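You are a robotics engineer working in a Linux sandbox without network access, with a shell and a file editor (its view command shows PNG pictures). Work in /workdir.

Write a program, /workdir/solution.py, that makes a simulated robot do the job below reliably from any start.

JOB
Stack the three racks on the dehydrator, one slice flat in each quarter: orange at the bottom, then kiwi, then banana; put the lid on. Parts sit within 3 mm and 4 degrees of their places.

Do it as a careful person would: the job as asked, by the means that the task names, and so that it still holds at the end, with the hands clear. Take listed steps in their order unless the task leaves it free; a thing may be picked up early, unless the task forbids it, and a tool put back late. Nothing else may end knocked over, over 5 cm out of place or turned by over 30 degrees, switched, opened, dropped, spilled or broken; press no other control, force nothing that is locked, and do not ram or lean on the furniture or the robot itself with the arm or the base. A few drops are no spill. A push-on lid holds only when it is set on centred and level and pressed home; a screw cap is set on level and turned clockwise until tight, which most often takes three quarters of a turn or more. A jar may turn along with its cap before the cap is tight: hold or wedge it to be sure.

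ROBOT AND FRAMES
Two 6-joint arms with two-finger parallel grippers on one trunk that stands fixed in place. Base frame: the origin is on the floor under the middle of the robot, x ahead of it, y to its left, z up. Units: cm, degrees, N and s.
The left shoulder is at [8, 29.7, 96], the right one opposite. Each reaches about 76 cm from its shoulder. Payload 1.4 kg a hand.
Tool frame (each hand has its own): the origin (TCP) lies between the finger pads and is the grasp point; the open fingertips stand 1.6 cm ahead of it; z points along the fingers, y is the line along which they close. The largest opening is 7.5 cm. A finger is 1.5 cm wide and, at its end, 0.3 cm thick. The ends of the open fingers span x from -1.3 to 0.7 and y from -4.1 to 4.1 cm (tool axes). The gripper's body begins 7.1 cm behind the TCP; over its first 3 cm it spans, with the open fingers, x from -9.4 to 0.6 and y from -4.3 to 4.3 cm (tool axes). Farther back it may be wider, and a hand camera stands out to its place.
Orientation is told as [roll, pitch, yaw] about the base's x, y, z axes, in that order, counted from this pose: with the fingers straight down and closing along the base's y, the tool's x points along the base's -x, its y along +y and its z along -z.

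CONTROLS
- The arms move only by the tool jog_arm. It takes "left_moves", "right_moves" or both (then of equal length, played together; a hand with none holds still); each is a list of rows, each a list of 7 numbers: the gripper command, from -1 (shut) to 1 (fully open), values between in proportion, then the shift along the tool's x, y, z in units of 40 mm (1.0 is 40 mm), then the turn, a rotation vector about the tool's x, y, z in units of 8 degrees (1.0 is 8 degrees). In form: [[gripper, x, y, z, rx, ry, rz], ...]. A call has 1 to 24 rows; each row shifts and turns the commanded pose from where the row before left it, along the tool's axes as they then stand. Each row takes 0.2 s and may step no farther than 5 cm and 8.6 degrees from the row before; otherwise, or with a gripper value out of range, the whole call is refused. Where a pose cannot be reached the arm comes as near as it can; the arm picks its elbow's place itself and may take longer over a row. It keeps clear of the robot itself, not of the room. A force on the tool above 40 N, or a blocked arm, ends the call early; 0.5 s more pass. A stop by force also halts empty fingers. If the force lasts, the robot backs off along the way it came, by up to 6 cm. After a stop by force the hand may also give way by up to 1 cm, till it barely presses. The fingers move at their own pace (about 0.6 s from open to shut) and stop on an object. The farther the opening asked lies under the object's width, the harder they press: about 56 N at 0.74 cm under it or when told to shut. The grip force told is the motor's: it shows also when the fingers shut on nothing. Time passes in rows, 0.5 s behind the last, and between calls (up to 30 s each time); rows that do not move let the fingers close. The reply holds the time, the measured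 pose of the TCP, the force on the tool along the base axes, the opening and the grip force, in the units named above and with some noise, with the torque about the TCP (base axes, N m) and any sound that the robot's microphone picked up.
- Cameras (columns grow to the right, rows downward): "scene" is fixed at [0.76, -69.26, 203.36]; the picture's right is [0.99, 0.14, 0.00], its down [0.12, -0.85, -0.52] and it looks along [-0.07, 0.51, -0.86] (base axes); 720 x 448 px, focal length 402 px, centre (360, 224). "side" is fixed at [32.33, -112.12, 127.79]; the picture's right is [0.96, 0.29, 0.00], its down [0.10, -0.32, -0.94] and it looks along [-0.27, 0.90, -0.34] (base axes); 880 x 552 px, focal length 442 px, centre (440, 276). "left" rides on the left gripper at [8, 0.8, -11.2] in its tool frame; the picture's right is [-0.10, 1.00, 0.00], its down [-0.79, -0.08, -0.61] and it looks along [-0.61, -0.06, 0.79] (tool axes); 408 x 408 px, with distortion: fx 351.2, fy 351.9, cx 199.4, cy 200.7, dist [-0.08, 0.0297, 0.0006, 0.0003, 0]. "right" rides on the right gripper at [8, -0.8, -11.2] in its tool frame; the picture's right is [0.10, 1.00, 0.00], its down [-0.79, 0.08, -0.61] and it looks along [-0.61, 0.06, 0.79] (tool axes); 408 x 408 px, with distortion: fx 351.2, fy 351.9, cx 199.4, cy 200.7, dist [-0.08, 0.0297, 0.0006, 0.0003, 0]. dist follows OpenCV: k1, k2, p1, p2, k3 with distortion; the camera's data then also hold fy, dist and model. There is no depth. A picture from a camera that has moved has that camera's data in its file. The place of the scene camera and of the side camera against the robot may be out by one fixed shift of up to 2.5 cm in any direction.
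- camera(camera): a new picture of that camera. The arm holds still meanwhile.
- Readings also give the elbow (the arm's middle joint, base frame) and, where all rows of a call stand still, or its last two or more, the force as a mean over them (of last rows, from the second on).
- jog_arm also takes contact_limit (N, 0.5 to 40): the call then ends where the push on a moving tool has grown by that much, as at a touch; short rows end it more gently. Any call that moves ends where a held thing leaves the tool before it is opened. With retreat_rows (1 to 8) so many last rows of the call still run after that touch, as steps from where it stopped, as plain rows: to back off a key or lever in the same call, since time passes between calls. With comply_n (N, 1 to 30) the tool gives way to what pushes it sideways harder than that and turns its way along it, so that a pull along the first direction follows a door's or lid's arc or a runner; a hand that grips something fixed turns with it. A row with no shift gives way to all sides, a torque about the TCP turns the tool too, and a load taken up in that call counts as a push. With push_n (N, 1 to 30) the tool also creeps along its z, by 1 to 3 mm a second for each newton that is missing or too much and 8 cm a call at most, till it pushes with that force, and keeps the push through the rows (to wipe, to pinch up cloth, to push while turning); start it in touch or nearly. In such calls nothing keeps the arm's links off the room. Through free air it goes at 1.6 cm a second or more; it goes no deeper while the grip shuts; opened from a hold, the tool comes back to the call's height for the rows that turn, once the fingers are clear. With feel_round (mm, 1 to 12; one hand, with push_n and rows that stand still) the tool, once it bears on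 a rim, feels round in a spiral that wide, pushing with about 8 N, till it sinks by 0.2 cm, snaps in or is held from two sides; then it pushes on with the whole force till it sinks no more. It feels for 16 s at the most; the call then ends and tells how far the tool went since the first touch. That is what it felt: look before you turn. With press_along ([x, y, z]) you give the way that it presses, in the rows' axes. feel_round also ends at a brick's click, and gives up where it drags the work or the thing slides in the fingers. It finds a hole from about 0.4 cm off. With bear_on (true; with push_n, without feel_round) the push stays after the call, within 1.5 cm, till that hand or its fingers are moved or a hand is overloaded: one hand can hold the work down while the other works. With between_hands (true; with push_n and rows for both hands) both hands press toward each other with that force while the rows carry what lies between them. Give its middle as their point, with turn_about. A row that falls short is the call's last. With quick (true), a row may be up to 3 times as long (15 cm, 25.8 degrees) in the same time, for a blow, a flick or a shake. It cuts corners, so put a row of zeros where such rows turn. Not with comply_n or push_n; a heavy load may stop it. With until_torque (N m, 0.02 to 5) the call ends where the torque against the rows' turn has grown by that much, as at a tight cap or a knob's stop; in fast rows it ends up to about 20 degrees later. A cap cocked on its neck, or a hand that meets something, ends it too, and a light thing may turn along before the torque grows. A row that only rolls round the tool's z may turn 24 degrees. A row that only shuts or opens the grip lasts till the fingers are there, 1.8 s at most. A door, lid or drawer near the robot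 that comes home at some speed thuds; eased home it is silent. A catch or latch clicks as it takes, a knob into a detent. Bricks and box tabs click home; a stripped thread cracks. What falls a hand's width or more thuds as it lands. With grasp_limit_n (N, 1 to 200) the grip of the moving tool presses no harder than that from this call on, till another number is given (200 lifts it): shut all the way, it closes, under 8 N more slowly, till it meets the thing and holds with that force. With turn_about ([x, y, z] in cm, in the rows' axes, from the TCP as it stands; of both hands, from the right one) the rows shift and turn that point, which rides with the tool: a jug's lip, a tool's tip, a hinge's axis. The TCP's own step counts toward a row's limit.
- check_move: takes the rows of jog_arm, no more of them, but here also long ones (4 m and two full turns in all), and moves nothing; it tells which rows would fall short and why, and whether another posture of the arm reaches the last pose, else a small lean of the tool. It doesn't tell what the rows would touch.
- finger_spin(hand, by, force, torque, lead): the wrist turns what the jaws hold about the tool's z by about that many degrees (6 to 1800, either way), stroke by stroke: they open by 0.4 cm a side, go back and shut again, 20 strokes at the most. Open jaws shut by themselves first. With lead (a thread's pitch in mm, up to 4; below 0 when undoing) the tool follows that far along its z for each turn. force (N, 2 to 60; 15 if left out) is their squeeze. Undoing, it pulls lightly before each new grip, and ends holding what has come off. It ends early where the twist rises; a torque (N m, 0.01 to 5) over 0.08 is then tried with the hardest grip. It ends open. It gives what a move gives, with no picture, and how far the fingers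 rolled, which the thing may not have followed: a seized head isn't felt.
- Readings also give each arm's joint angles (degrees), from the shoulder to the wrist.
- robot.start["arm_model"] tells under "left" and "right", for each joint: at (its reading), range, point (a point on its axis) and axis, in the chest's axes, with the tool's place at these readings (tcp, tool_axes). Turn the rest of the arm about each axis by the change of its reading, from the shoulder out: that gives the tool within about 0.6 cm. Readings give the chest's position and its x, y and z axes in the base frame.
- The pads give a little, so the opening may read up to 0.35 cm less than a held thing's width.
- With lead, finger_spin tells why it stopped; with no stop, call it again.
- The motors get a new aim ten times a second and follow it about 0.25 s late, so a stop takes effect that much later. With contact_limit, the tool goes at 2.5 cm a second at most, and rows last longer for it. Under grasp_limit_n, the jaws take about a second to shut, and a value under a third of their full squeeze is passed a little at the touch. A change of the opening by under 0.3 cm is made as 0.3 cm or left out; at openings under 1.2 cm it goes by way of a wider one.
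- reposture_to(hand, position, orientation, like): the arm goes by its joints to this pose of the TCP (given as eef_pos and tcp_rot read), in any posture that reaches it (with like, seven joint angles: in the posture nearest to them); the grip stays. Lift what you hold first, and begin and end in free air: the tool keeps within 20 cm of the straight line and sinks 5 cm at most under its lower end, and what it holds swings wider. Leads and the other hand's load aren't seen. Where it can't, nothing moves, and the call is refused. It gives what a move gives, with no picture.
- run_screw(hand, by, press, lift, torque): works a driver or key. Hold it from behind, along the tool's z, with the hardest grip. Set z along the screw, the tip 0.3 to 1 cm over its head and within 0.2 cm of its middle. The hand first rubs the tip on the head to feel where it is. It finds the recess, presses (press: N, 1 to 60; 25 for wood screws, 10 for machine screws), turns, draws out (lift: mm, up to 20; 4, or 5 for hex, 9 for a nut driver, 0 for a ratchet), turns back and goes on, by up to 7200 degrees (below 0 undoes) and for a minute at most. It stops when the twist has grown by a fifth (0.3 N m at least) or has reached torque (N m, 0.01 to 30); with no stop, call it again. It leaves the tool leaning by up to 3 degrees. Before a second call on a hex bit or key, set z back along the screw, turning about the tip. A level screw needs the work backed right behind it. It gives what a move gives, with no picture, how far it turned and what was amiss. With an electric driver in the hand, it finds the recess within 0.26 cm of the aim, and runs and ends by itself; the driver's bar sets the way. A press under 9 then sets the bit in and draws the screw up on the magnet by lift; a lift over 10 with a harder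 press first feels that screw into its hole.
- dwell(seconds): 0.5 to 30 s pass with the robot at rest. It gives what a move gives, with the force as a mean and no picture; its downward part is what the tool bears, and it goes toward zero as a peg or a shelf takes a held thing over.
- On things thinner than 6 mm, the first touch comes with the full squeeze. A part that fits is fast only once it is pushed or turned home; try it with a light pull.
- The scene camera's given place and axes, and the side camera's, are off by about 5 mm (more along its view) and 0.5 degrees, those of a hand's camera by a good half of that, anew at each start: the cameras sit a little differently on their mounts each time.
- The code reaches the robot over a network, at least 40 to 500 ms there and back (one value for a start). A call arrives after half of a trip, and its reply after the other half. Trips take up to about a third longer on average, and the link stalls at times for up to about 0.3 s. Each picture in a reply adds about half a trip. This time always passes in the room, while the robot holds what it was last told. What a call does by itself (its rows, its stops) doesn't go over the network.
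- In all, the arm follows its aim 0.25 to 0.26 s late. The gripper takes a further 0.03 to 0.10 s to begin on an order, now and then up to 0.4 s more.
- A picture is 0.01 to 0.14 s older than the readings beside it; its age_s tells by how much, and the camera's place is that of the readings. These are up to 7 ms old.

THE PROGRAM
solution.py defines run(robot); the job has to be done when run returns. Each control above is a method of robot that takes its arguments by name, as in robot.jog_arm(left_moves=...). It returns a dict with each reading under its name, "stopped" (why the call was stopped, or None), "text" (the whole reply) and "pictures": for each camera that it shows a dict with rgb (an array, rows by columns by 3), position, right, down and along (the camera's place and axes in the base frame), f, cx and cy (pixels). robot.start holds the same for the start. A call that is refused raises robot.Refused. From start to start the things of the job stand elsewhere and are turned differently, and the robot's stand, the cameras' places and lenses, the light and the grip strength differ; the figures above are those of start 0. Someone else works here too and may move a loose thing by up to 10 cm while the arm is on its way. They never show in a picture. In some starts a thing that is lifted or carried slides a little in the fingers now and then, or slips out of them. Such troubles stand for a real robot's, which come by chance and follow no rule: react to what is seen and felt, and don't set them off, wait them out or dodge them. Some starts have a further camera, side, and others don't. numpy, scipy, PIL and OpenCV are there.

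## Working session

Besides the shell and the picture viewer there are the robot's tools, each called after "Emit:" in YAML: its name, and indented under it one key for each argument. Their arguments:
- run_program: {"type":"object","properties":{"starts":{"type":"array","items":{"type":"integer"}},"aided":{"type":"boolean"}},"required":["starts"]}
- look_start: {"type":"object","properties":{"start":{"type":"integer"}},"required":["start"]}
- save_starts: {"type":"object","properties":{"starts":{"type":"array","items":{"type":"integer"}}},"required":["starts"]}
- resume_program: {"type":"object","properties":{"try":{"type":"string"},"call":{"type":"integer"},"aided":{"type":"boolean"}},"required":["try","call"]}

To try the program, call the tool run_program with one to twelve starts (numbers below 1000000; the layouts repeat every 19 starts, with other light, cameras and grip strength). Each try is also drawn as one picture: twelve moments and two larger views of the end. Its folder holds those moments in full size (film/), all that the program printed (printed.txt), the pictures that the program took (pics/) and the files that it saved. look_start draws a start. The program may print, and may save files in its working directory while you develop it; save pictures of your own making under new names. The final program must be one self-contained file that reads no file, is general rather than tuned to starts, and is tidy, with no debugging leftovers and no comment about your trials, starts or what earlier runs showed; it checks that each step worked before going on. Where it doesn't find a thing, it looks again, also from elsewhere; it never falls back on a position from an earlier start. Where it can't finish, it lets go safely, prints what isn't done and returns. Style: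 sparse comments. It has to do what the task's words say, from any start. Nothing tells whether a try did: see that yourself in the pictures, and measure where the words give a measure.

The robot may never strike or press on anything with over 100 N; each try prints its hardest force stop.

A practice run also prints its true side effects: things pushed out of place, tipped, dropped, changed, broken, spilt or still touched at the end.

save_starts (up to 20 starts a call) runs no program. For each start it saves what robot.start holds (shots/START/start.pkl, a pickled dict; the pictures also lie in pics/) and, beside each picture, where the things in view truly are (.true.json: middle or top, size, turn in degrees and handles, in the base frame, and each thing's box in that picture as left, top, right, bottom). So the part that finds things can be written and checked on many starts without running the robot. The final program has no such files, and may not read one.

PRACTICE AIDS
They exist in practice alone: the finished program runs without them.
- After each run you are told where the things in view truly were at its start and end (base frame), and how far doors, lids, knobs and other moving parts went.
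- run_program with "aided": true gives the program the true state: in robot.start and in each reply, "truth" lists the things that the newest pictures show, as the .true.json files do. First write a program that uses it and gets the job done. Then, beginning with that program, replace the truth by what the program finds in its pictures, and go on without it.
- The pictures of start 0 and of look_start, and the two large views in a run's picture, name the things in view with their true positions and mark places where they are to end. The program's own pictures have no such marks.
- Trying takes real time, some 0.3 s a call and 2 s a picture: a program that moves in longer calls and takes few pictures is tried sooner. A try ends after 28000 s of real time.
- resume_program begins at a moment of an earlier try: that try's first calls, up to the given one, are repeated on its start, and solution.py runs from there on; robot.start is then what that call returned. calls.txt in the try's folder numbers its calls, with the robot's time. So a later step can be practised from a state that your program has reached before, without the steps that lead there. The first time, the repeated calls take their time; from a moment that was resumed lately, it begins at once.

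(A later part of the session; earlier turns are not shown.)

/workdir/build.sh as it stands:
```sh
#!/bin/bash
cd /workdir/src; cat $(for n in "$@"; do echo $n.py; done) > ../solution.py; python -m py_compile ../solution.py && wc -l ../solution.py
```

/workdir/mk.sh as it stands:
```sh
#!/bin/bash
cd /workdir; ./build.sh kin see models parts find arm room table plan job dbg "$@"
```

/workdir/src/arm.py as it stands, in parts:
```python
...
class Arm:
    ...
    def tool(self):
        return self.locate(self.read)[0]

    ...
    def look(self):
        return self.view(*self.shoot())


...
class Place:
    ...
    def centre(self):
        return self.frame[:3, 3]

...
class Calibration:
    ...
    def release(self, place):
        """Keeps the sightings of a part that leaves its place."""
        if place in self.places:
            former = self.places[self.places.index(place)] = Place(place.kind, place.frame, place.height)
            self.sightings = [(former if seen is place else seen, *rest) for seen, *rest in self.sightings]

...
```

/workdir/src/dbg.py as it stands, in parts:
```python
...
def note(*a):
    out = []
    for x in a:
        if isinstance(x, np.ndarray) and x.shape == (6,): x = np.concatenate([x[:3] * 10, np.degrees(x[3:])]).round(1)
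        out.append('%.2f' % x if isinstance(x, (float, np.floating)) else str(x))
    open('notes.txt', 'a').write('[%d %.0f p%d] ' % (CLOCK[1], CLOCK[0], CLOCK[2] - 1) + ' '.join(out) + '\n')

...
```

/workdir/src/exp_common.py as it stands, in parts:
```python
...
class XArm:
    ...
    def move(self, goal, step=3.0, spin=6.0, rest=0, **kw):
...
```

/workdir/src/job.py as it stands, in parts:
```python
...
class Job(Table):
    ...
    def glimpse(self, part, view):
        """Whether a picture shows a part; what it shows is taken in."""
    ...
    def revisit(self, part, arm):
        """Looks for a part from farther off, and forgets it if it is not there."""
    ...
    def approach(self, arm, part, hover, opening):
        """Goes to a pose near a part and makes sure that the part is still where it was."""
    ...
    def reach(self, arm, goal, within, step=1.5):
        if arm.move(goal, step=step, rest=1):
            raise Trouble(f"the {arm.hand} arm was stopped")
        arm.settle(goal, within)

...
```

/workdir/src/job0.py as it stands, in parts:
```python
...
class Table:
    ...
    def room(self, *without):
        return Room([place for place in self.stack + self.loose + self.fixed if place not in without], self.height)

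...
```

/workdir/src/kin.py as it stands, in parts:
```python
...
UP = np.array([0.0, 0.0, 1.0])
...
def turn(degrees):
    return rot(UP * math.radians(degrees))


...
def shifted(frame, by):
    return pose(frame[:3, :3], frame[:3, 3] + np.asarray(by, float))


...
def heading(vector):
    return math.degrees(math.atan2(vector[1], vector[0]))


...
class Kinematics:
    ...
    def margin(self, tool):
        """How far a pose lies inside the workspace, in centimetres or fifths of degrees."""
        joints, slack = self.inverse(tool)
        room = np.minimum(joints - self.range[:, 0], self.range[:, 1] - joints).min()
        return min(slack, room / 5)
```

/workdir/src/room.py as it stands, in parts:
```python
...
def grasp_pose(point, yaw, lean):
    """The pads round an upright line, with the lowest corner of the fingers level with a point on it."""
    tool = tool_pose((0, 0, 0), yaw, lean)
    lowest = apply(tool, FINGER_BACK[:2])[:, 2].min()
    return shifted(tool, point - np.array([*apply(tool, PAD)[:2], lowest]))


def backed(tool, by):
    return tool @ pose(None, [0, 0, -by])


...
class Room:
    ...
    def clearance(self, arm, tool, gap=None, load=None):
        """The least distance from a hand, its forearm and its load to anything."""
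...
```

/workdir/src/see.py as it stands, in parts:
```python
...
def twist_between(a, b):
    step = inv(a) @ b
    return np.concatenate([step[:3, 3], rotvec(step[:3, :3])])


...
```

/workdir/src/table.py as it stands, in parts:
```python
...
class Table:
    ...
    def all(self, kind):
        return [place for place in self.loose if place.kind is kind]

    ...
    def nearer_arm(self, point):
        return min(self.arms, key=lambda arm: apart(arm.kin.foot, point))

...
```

```bash
cd /workdir && sed -n 30,120p runs/011_start18/notes.txt | cut -c1-200; ls runs/011_start18 runs/011_start1 runs/012_start18 runs/013_start18
```

```text
[76 161 p29] load 0.67 379 [ 0.3  0.6 -1.2 -0.  -0.5 -0.2] err[-6.  1.  2.] t1
[78 165 p29] lower [-0.9 -0.2 -0.2  0.  -0.1  0. ] 0.04 F [4.1, -0.8, 4.0]
[80 168 p29] ck
[82 171 p30] sits [0.02 0.09 0.03] [-0.09  0.09  0.15 -0.02] ([53.7, 17.0, 83.8], 177.0, 0, [81.8, 85.8]) ([53.6, 16.9, 78.2], -93.0, 0, [74.0, 82.5])
[82 171 p30] ck
[82 171 p30] MOVE banana left 7.88 lean 12 [44.86  2.58 75.95] to [48.79 21.97 83.65] True
[84 177 p31] seen banana [ 0.   0.  -0.3  0.2  0.1  0. ] err[-5.  1.  1.] t0
[86 181 p31] at grasp [-0.5 -0.4 -0.1  0.1  0.   0.2] lag [0. 0. 0. 0. 0. 0.] F [1.0, 0.4, 1.7]
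[87 184 p31] STOP stopped in row 3 (left hand): the held thing left the tool; the commanded pose is now the measured one
[87 184 p31] grip 2.91 0.00
[89 186 p31] TROUBLE the fingers missed the banana
[90 187 p31] ck
[90 187 p31] MOVE banana left 7.88 lean 12 [44.98  2.5  75.95] to [48.79 21.97 83.65] True
[92 193 p32] forget banana [44.98  2.5  75.95]
[92 193 p32] unseen banana
[94 196 p33] TROUBLE the banana is gone from its place
[95 198 p33] ck
[121 234 p46] MOVE banana left 7.84 lean 16 [44.76 -4.4  75.95] to [48.34 13.22 83.65] True
[123 257 p47] seen banana [0.  0.  1.5 0.2 0.1 0. ] err[-5.  1.  3.] t0
[126 262 p47] at grasp [-0.8  0.2  0.  -0.1  0.1  0.1] lag [-0.8  0.8  0.4  0.  -0.2 -0.2] F [-0.3, -2.0, 4.0]
[127 264 p47] STOP stopped in row 3 (left hand): the held thing left the tool; the commanded pose is now the measured one
[127 264 p47] grip 2.70 4.70
[130 269 p48] load none err[-5.  0.  6.] t1
[130 269 p48] rack 0.97 476 [ 1.6  0.7  1.8  0.2 -0.2 -0.3]
[136 277 p48] at put [ 0.7  0.   2.  -0.1 -0.1 -0.3] F [-0.2, -1.0, -0.2] ([48.9, 13.0, 82.9], 151.0, 1, [82.2, 83.6])
[139 280 p49] forget banana [45.01  3.24 75.95]
[139 280 p49] laid [-1.07  0.33  0.  ] true (array([4.58, 4.25]), 0, 0.4)
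[139 280 p49] ck
[159 305 p59] MOVE banana left 7.54 lean 12 [44.91  3.12 75.92] to [48.78 21.88 83.62] True
[161 327 p60] forget banana [44.91  3.12 75.92]
[161 327 p60] unseen banana
[163 331 p61] TROUBLE the banana is gone from its place
[164 333 p61] ck
[190 369 p74] MOVE banana left 7.67 lean 12 [45.    3.21 75.92] to [48.78 21.88 83.62] True
[192 391 p75] forget banana [45.    3.21 75.92]
[192 391 p75] unseen banana
[194 395 p76] TROUBLE the banana is gone from its place
[195 397 p76] ck
[221 433 p89] MOVE banana left 7.67 lean 12 [45.02  3.21 75.92] to [48.78 21.88 83.62] True
[223 455 p90] forget banana [45.02  3.21 75.92]
[223 455 p90] unseen banana
[225 459 p91] TROUBLE the banana is gone from its place
[226 461 p91] ck
[252 497 p104] MOVE banana left 7.67 lean 12 [44.97  3.24 75.92] to [48.78 21.88 83.62] True
[254 518 p105] forget banana [44.97  3.24 75.92]
[254 518 p105] unseen banana
[256 522 p106] TROUBLE the banana is gone from its place
[257 524 p106] ck
[283 561 p119] MOVE banana left 7.67 lean 12 [45.01  3.19 75.92] to [48.78 21.88 83.62] True
[285 582 p120] forget banana [45.01  3.19 75.92]
[285 582 p120] unseen banana
[287 586 p121] TROUBLE the banana is gone from its place
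[288 588 p121] GAVE UP too many tries failed
runs/011_start1:
calls.txt
ck100.pkl
ck107.pkl
ck111.pkl
ck215.pkl
ck302.pkl
ck382.pkl
ck463.pkl
ck51.pkl
ck64.pkl
ck68.pkl
ck81.pkl
ck83.pkl
film.png
meas.pkl
notes.txt
printed.txt
solution.py

runs/011_start18:
calls.txt
ck139.pkl
ck164.pkl
ck195.pkl
ck226.pkl
ck257.pkl
ck53.pkl
ck62.pkl
ck66.pkl
ck80.pkl
ck82.pkl
ck90.pkl
ck95.pkl
film.png
meas.pkl
notes.txt
printed.txt
solution.py

runs/012_start18:
calls.txt
film.png
log.pkl
meas.pkl
notes.txt
printed.txt
solution.py

runs/013_start18:
calls.txt
film
film.png
log.pkl
meas.pkl
notes.txt
p0.png
p1.png
p10.png
p11.png
p12.png
p13.png
p14.png
p15.png
p16.png
p2.png
p3.png
p4.png
p5.png
p6.png
p7.png
p8.png
p9.png
pics
printed.txt
solution.py
```

```bash
cd /workdir && for s in 3 15 18; do grep -h -E "BAN|up " runs/014_start$s/notes.txt | sed "s/'//g; s/), (/ | /g; s/, / /g" | sed -E 's/[0-9.]+\/0.0 ([0-9])/\1/g' | cut -c1-330; done
```

```text
[118 192 p29] BAN 0 right 3.66 [(3.70/0.2 3.10/1.0 3.10/0.3 | 3.60/0.1 3.04/1.3 3.04/1.1 | 3.04/0.8 3.07/1.2 | 3.66/0.1 3.00/1.9 3.00/1.6 | 3.70/0.1 3.10/0.9 3.10/0.9 | 3.70/0.1 3.04/1.0 3.04/1.3 | 3.04/0.9 3.04/1.1 | 3.07/1.1 3.07/0.5 | 3.10/1.1 3.10/0.9 | 3.70/0.1 3.10/0.7 3.10/0.9 | 3.70/0.1 3.14/1.1 3.14/0.4 | 2.84/2.6 2.84/
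[121 194 p30] up 3.07/1.3 ([43.0 -8.3 77.9] 92.0 0 [77.3 78.6])
[172 257 p32] BAN 1 right 3.74 [(3.70/0.1 3.00/0.6 3.00/1.3 | 3.04/1.5 3.04/1.1 | 3.14/0.4 2.74/4.3 | 3.14/0.6 2.71/4.1 | 3.04/0.9 3.04/1.1 | 3.07/0.8 3.07/1.3 | 2.77/14.2 2.48/3.7 | 3.76/0.1 2.48/7.1 2.44/5.1 | 2.84/0.4 2.84/0.8 | 3.76/0.1 2.87/0.7 2.87/0.6 | 3.76/0.1 2.87/0.2 2.18/4.0 | 2.54/1.6 2.54/1.7 | 3.76/0.1 2.57/1.5 2.
[175 260 p33] up 2.61/1.4 ([43.1 -15.7 78.0] 137.0 0 [77.3 78.6])
[229 323 p35] BAN 2 right 3.82 [(3.70/0.1 3.14/0.9 3.14/1.5 | 2.90/3.5 2.87/3.4 | 3.80/0.1 2.90/5.8 2.84/3.0 | 3.83/0.2 2.74/3.9 2.77/3.8 | 3.00/1.7 3.00/1.2 | 2.87/3.3 2.87/3.1 | 3.86/0.1 3.00/1.9 3.00/1.6 | 2.84/2.7 2.87/3.2 | 3.86/0.1 2.87/5.7 2.81/3.6 | 2.94/4.6 2.87/2.7 | 3.80/0.1 3.00/9.9 2.84/3.0 | 3.83/0.1 2.90/2.2 2.90/
[232 326 p36] up 2.77/4.4 ([43.0 -23.1 77.8] -170.0 0 [77.1 78.5])
[285 392 p38] BAN 3 right 3.90 [(3.76/0.1 2.77/5.7 2.44/5.5 | 3.93/0.1 2.77/1.4 2.77/1.5 | 2.71/2.2 2.71/1.9 | 2.74/1.8 2.74/1.6 | 2.74/1.2 2.77/1.4 | 3.86/0.1 2.71/1.2 2.71/1.3 | 3.89/0.1 2.71/1.5 2.74/1.2 | 3.93/0.1 2.74/1.2 2.74/1.0 | 3.86/0.1 2.97/0.8 2.97/1.4 | 2.71/1.8 2.71/1.4 | 3.89/0.2 2.74/1.2 2.74/1.4 | 3.93/0.1 2.57/
[288 395 p39] up 2.74/1.5 ([40.9 -31.9 78.0] 146.0 0 [77.3 78.6])
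[107 217 p26] BAN 0 left 3.66 [(3.12/1.5 3.12/0.6 | 3.61/0.1 2.96/1.1 2.96/2.1 | 2.99/1.4 2.99/1.8 | 3.69/0.2 3.12/1.3 3.12/0.6 | 3.04/1.1 3.04/0.9 | 3.04/0.9 3.04/0.6 | 3.07/0.9 3.07/0.7 | 3.09/1.0 3.09/0.8 | 3.69/0.2 3.02/1.1 3.02/1.7 | 3.04/1.0 3.04/1.0 | 3.64/0.1 3.07/0.5 3.07/0.9 | 3.67/0.1 3.07/1.3 3.07/0.6 | 3.09/0.4 3.09
[110 221 p27] up 3.12/1.0 ([40.9 11.2 78.0] 47.0 0 [77.3 78.6])
[161 296 p29] BAN 1 left 3.74 [(3.72/0.1 3.04/1.3 3.04/1.8 | 3.72/0.1 2.78/3.9 2.78/4.0 | 3.77/0.1 3.09/0.4 3.09/0.3 | 3.80/0.1 2.81/2.7 2.81/3.2 | 3.04/0.9 3.04/1.0 | 3.04/1.3 3.04/0.9 | 2.78/3.2 2.78/3.5 | 3.77/0.1 2.76/13.0 2.55/5.4 | 2.78/1.6 2.78/2.1 | 3.80/0.1 2.81/1.3 2.81/1.7 | 2.86/2.0 2.86/1.2 | 2.89/1.2 2.89/1.2 | 2.9
[164 299 p30] up 2.83/1.3 ([42.4 4.7 77.9] 139.0 0 [77.3 78.6])
[217 391 p32] BAN 2 right 3.82 [(2.99/2.2 2.96/2.4 | 2.60/7.6 2.13/1.9 | 2.63/0.6 2.24/5.4 | 3.82/0.1 2.31/3.4 2.31/3.7 | 2.63/0.8 2.16/1.7 | 2.52/1.2 2.52/2.0 | 3.82/0.1 2.63/0.4 2.18/5.6 | 2.29/5.8 2.24/5.1 | 2.55/0.8 2.55/1.1 | 2.57/0.6 2.57/0.4 | 3.77/0.1 2.57/0.6 2.57/0.3 | 3.77/0.1 2.60/0.4 2.60/0.4 | 3.80/0.1 2.63/1.1 2.2
[220 395 p33] up 2.37/1.9 ([41.9 -2.6 77.9] -170.0 0 [77.2 78.5])
[271 473 p35] BAN 3 right 3.90 [(3.07/1.2 3.09/0.9 | 3.90/0.1 3.02/0.9 3.02/1.5 | 3.90/0.1 2.78/0.3 2.63/4.7 | 2.94/1.0 2.94/0.9 | 3.95/0.1 3.04/0.6 2.34/0.9 | 3.87/0.1 2.70/0.7 2.70/1.2 | 3.90/0.1 2.70/0.6 2.70/1.2 | 2.73/0.1 2.73/0.1 | 2.65/0.9 2.65/1.0 | 2.68/0.7 2.68/1.1 | 2.60/1.4 2.60/1.9 | 2.73/0.2 2.73/1.0 | 3.93/0.1 2.6
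[274 476 p36] up 2.26/5.4 ([41.7 -10.0 78.1] -123.0 0 [77.4 78.7])
[120 214 p29] BAN 0 left 3.66 [(3.70/0.2 3.12/0.4 3.12/1.1 | 3.63/0.1 3.04/1.6 3.04/1.5 | 3.65/0.1 3.06/1.2 3.06/1.3 | 3.10/1.6 3.08/1.0 | 3.00/1.8 3.00/1.7 | 3.02/1.4 3.02/1.2 | 3.63/0.1 3.06/1.0 3.06/1.4 | 3.67/0.1 2.98/1.0 2.98/1.9 | 3.10/0.4 3.10/0.8 | 3.12/0.3 3.12/0.9 | 3.04/1.2 3.04/1.5 | 3.08/1.1 3.08/1.4 | 3.67/0.2 3.08
[123 217 p30] up 3.10/0.9 ([45.8 2.4 77.8] 84.0 0 [77.2 78.5])
[176 293 p32] BAN 1 right 3.74 [(3.02/1.3 3.04/1.4 | 3.74/0.2 2.81/3.9 2.81/3.7 | 3.14/1.2 3.14/0.6 | 3.72/0.1 3.14/0.8 3.14/0.5 | 3.06/1.2 3.06/1.1 | 3.76/0.2 2.75/5.0 2.75/4.8 | 3.15/0.5 2.72/5.4 | 3.14/0.7 3.14/1.2 | 3.06/0.8 3.06/1.0 | 3.76/0.2 3.17/0.9 2.75/4.3 | 3.74/0.1 2.89/13.9 2.45/7.4 | 3.78/0.1 2.91/0.5 2.49/5.0 | 3.
[179 296 p33] up 2.24/3.4 ([45.5 -4.9 77.9] 137.0 0 [77.2 78.6])
[230 362 p35] BAN 2 right 3.82 [(2.91/2.3 2.91/2.6 | 3.82/0.1 2.93/5.5 2.87/2.9 | 3.76/0.1 3.10/1.3 3.10/1.6 | 2.75/4.7 2.74/4.7 | 2.94/4.8 2.91/2.8 | 3.12/0.6 3.12/1.1 | 2.93/5.4 2.89/2.9 | 2.74/5.2 2.74/5.4 | 2.91/3.1 2.89/2.8 | 2.62/10.3 2.41/6.4 | 3.84/0.1 2.85/0.9 2.85/1.3 | 3.86/0.1 2.87/0.6 2.87/0.5 | 3.88/0.1 2.89/1.0 2.
[233 365 p36] up 2.91/0.6 ([44.9 -12.2 77.9] -174.0 0 [77.2 78.5])
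[284 430 p38] BAN 3 right 3.90 [(3.80/0.1 3.12/1.1 3.12/1.0 | 2.94/6.8 2.87/3.2 | 3.88/0.1 3.00/1.7 3.00/1.3 | 2.74/15.2 2.62/5.6 | 3.91/0.1 3.04/0.5 3.04/0.8 | 3.93/0.1 3.06/0.4 3.06/0.7 | 3.86/0.1 2.98/1.0 2.98/0.8 | 3.00/1.0 3.00/1.4 | 3.90/0.1 2.93/1.2 2.93/1.4 | 3.93/0.1 3.06/0.9 3.06/0.9 | 3.95/0.1 3.06/1.1 3.06/0.8 | 3.86
[287 433 p39] up 3.02/1.3 ([44.1 -19.8 77.8] -122.0 0 [77.1 78.4])
```

```bash
cd /workdir && grep -H -E "\] lid |PULL|pressed|pulled|drag" runs/010_start*/notes.txt runs/011_start*/notes.txt runs/014_start{3,15,18}/notes.txt | sed 's/runs.//; s/.notes.txt//' | cut -c1-150
```

```text
011_start1:[51 88 p23] lid [77.59 -9.93 75.36] -5.94 [81.95723757620654, 74.3437736900951]
011_start1:[51 88 p23] PULL [77.59 -9.93 75.36] [-12.23 -12.52   0.  ] 50.00
011_start1:[56 128 p24] pressed [0.62 0.18 0.82] [-2.03, -0.61, 3.26]
011_start1:[57 136 p24] pulled [-12.42 -12.52  -0.41] [0.6, 0.4, -0.9]
011_start1:[64 146 p27] lid moved [-11.37 -11.6    0.18] -6.45 [79.23961528518036, 60.80386834853412]
011_start18:[53 82 p24] lid [ 74.85 -12.67  75.45] -6.65 [80.98971017718297, 70.99975576554363]
011_start18:[53 82 p24] PULL [ 74.85 -12.67  75.45] [-6.15 -8.51  0.  ] 44.00
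011_start18:[58 122 p25] pressed [0.74 0.16 0.86] [-0.38, -0.27, 3.2]
011_start18:[59 127 p25] pulled [-6.3  -8.46 -0.42] [2.0, 0.4, -0.9]
011_start18:[62 130 p26] lid moved [ 0.26  0.12 -0.03] -6.31 [81.15008452895907, 71.280207926533]
014_start3:[50 73 p23] lid [ 73.23 -15.15  75.29] -2.68 [80.96404020208276, 68.84543908931167]
014_start3:[57 114 p25] pressed 48 3.00 1.20 [ 0.33 -0.05  0.05] [1.13, 0.32, 3.58]
014_start3:[58 116 p25] drag [0.03 1.89 0.06] [1.54, -0.19, 3.75]
014_start3:[59 119 p25] drag [-0.29  3.78  0.03] [-0.84, -0.36, 3.55]
014_start3:[61 120 p26] lid moved [ 0.06  0.07 -0.02] -3.04
014_start3:[65 127 p27] pressed 40 3.00 1.20 [ 0.04 -0.04 -0.11] [-1.38, 0.19, 8.52]
014_start3:[66 129 p27] drag [ 0.49 -1.5  -0.06] [-1.84, 1.47, 4.15]
014_start3:[67 132 p27] drag [ 0.77 -3.31 -0.07] [-2.63, 1.91, 4.06]
014_start3:[69 133 p28] lid moved [ 0.94 -2.02 -0.  ] -0.04
014_start15:[51 93 p23] lid [75.58 -3.36 75.25] 9.88 [77.16063039698929, 74.50846800255385]
014_start15:[55 133 p24] pressed 48 3.00 1.20 [0.4  0.18 0.12] [2.28, 1.07, 3.53]
014_start15:[56 135 p24] drag [-0.4   1.93  0.09] [0.35, 0.28, 3.63]
014_start15:[57 138 p24] drag [-1.14  3.86  0.11] [0.77, -0.12, 3.4]
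014_start15:[59 139 p25] lid moved [-0.12  0.21  0.01] 9.30
014_start18:[53 83 p24] lid [ 74.72 -11.91  75.19] -6.24 [80.48987262223692, 71.07023403247256]
014_start18:[57 122 p25] pressed 48 3.00 1.20 [0.51 0.1  0.14] [1.78, 1.02, 4.09]
014_start18:[58 124 p25] drag [-0.16  2.    0.1 ] [-0.35, -0.34, 3.33]
014_start18:[59 127 p25] drag [-0.77  4.09  0.1 ] [-1.48, -0.48, 3.82]
014_start18:[61 128 p26] lid moved [-0.08  0.19  0.06] -6.58
014_start18:[66 136 p27] pressed 40 3.00 1.20 [ 0.16  0.06 -0.02] [-1.37, -0.15, 10.1]
014_start18:[67 139 p27] drag [ 0.64 -1.33 -0.  ] [-3.24, 1.17, 5.69]
014_start18:[68 141 p27] drag [ 1.28 -3.15  0.01] [-2.7, 1.75, 5.65]
014_start18:[70 143 p28] lid moved [ 1.08 -2.48 -0.04] -2.84grep: runs/010_start*/notes.txt: No such file or directory
```

```bash
cd /workdir && ls runs/014_start15/ck* runs/014_start18/ck* && cat > src/exp9.py <<'E'

RESUME='/workdir/runs/014_start18/ck53.pkl'
def EXP(job):
    part = job.all(Lid)[0]; arm = job.nearer_arm(part.centre)
    F = lambda: arm.reply.get(f"{arm.hand}_mean force")
    sign = 1
    for lean, claw, mode, press in ((48, 3.0, 'n', 5), (48, 3.0, 'p', 3.0), (48, 0.0, 'n', 5), (48, 0.0, 'p', 2.0), (44, 3.0, 'p', 1.2), (36, 3.0, 'n', 4), (52, 3.0, 'n', 9)):
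      try:
        sign = -sign
        yaw = heading(part.centre - arm.kin.foot); way = -turn(yaw)[:, 0]
        hook = grasp_pose(part.centre + 8 * way, yaw, lean)
        if arm.margin(hook) < 0.2 or job.room().clearance(arm, hook, claw) < 0: note('skip', lean, arm.margin(hook), job.room().clearance(arm, hook, claw)); continue
        job.approach(arm, part, shifted(backed(hook, 3), 3.5 * UP), claw)
        job.reach(arm, shifted(hook, 0.5 * UP), 0.25)
        side = np.cross(UP, way) * sign
        opt = dict(push_n=press, press_along=(-hook[2, :3]).tolist()) if mode == 'n' else {}
        low = hook if opt else shifted(hook, -press * UP + 0.7 * press * way)
        arm.move(low, step=0.3, rest=8 if opt else 3, **opt)
        note("pressed", lean, claw, mode, press, twist_between(hook, arm.tool), F(), arm.reply['text'][:300].replace('\n', ' ') if opt else '')
        arm.move(shifted(low, 3 * side), step=0.4, rest=3, **opt)
        note("drag", arm.tool[:3, 3] - hook[:3, 3], F())
        if opt: arm.aim = arm.read
        arm.move(shifted(backed(arm.tool, 3), 5 * UP), rest=1)
        note('free', twist_between(arm.aim, arm.read)); arm.aim = arm.read
        before = part.centre.copy(); job.calibration.release(part); part.sighting = None
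        job.glimpse(part, arm.look()) or job.revisit(part, arm)
        note("lid moved", part.centre - before, part.yaw)
      except Trouble as t: note('TROUBLE', t)
      except job.left.robot.Refused as t: note('REFUSED', t)
E
./mk.sh exp9
```

```text
runs/014_start15/ck51.pkl
runs/014_start18/ck53.pkl
1994 ../solution.py
```

Emit:
resume_program:
  try: "014_start18"
  call: 53
  aided: true

```text
start 18: the program ran to its end; ended at 176 s after 55 calls; force stops 0; side effects: none; picture: runs/015_start18/film.png
truly, at the start (base frame, cm): dehydrator base middle [53.6, 16.9, 78.2], turned -93.0 degrees; drying rack middle [52.0, 42.2, 76.0], turned -86.0 degrees; orange slice middle [58.5, 1.6, 75.0], turned 87.0 degrees; orange slice middle [58.1, -5.7, 75.0], turned 137.0 degrees; orange slice middle [57.6, -13.1, 75.0], turned -173.0 degrees; orange slice middle [57.2, -20.5, 75.0], turned -123.0 degrees; drying rack middle [73.9, 40.2, 76.0], turned 175.0 degrees; kiwi slice middle [51.5, 2.1, 75.0], turned 87.0 degrees; kiwi slice middle [51.1, -5.3, 75.0], turned 137.0 degrees; kiwi slice middle [50.6, -12.7, 75.0], turned -173.0 degrees; kiwi slice middle [50.2, -20.1, 75.0], turned -123.0 degrees; drying rack middle [52.4, 64.5, 76.0], turned 176.0 degrees; banana slice middle [45.5, 2.4, 75.1], turned 87.0 degrees; banana slice middle [45.1, -5.0, 75.1], turned 137.0 degrees; banana slice middle [44.7, -12.4, 75.1], turned -173.0 degrees; banana slice middle [44.2, -19.7, 75.1], turned -123.0 degrees
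truly, at the end (base frame, cm): dehydrator base middle [53.6, 16.9, 78.2], turned -93.0 degrees; drying rack middle [52.0, 42.2, 76.0], turned -86.0 degrees; orange slice middle [58.5, 1.3, 75.0], turned 87.0 degrees; orange slice middle [58.1, -6.1, 75.0], turned 137.0 degrees; orange slice middle [57.6, -12.7, 75.0], turned -176.0 degrees; orange slice middle [56.5, -18.0, 75.0], turned -124.0 degrees; drying rack middle [73.9, 40.2, 76.0], turned 175.0 degrees; kiwi slice middle [51.5, 1.7, 75.0], turned 87.0 degrees; kiwi slice middle [51.1, -5.6, 75.0], turned 137.0 degrees; kiwi slice middle [50.6, -13.0, 75.0], turned -173.0 degrees; kiwi slice middle [50.3, -22.2, 75.0], turned -127.0 degrees; drying rack middle [52.4, 64.5, 76.0], turned 176.0 degrees; banana slice middle [45.5, 2.1, 75.1], turned 87.0 degrees; banana slice middle [45.1, -5.3, 75.1], turned 137.0 degrees; banana slice middle [44.7, -12.7, 75.1], turned -173.0 degrees; banana slice middle [44.2, -20.1, 75.1], turned -123.0 degrees
```

```bash
cd /workdir && cut -c1-420 runs/015_start18/notes.txt
```

```text
[4 92 p0] pressed 48 3.00 n 5 [-8.2  1.1  7.9 -0.1 -3.4 -0.1] [-1.54, -0.39, 4.06] time: 91.8 left_eef_pos: [24.11, 51.68, 99.12] left_tcp_rot: [3.3, -3.3, 54.1] left_ft_force: [-0.1, 0.6, 0.1] left_mean force: [0.52, 0.34, 0.13] left_ft_torque: [0.02, -0.02, 0.01] left_finger_gap: 7.5 left_grasp_force: 0.1 left_joint angles: [-48.8, 9.1, 0.0, 91.8, 76.1, 93.6, 5.3] left_elbow: [1
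[5 95 p0] drag [0.63 3.38 0.  ] [-1.29, -0.16, 5.37]
[6 96 p0] free [18.9 -1.8  4.4  0.4  4.1 -0.2]
[7 96 p1] lid moved [-0.06  0.24  0.01] -6.45
[12 105 p2] pressed 48 3.00 p 3.00 [ 0.3  0.1  4.1 -0.1 -7.  -0.1] [1.8, 0.45, 11.86] 
[13 108 p2] drag [ 0.79 -2.4  -0.28] [0.48, 3.5, 11.28]
[14 110 p2] free [ 0.6 -0.5 -0.5  0.2  0.3  0.2]
[15 110 p3] lid moved [ 0.05 -0.22  0.04] -6.61
[20 117 p4] pressed 48 0.00 n 5 [-6.7  0.7  9.1 -0.1 -3.2 -0. ] [-1.19, -0.35, 3.76] time: 117.2 left_eef_pos: [24.11, 51.68, 99.12] left_tcp_rot: [3.3, -3.3, 54.1] left_ft_force: [0.0, -0.3, 0.0] left_mean force: [0.28, 0.27, 0.49] left_ft_torque: [-0.02, -0.03, -0.03] left_finger_gap: 7.5 left_grasp_force: 0.1 left_joint angles: [-48.8, 9.1, 0.0, 91.8, 76.1, 93.6, 5.3] left_elbow:
[21 120 p4] drag [ 0.67  3.5  -0.15] [-1.3, -0.49, 5.57]
[22 122 p4] free [19.6 -1.3  4.   0.3  4.  -0.2]
[23 122 p5] lid moved [-0.06  0.23 -0.  ] -6.41
[28 130 p6] pressed 48 0.00 p 2.00 [-2.   0.1  4.   0.2 -5.1  0. ] [0.55, 0.44, 5.14] 
[29 133 p6] drag [ 1.1  -2.81 -0.14] [0.15, 0.0, 5.21]
[30 134 p6] free [ 0.8  1.1 -0.2  0.4  0.2  0.2]
[31 134 p7] lid moved [ 0.04 -0.08  0.01] -6.49
[35 141 p8] pressed 44 3.00 p 1.20 [-2.4 -0.   2.5 -0.1 -3.4 -0.3] [1.28, 0.03, 3.96] 
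[36 144 p8] drag [-0.53  2.94 -0.01] [-0.78, -0.19, 3.21]
[37 146 p8] free [ 1.3 -0.9  0.  -0.   0.2  0.1]
[38 146 p9] lid moved [ 0.16  0.15 -0.  ] -6.46
[42 152 p10] pressed 36 3.00 n 4 [-2.9 -0.2  1.6  0.1 -1.2  0.1] [-1.98, -0.12, 5.19] time: 152.1 left_eef_pos: [24.11, 51.68, 99.12] left_tcp_rot: [3.3, -3.3, 54.1] left_ft_force: [0.6, 0.3, 0.3] left_mean force: [0.47, 0.45, 0.16] left_ft_torque: [0.0, 0.01, -0.06] left_finger_gap: 7.5 left_grasp_force: 0.2 left_joint angles: [-48.8, 9.1, 0.0, 91.8, 76.1, 93.6, 5.3] left_elbow: [10
[43 155 p10] drag [ 1.27 -2.33  0.05] [-3.9, 0.58, 3.94]
[44 156 p10] free [10.5 -1.2  5.6  0.5  1.8  0.1]
[45 156 p11] lid moved [ 0.92 -0.96 -0.05] -3.88
[50 164 p12] pressed 52 3.00 n 9 [-5.4 -0.6 10.3  0.1 -3.2 -0.1] [-1.92, -0.6, 9.01] time: 164.1 left_eef_pos: [24.11, 51.68, 99.12] left_tcp_rot: [3.3, -3.3, 54.1] left_ft_force: [0.8, 0.2, -0.4] left_mean force: [0.49, 0.37, 0.21] left_ft_torque: [0.02, 0.0, -0.04] left_finger_gap: 7.5 left_grasp_force: 0.0 left_joint angles: [-48.8, 9.1, 0.0, 91.8, 76.1, 93.6, 5.3] left_elbow: [1
[51 167 p12] drag [ 0.5   3.06 -0.24] [-1.79, -1.24, 9.96]
[52 169 p12] free [17.1  0.2  3.5  0.   2.7  0.2]
[53 169 p13] lid moved [-0.06  0.18  0.01] -3.77
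[53 169 p13] DONE
```

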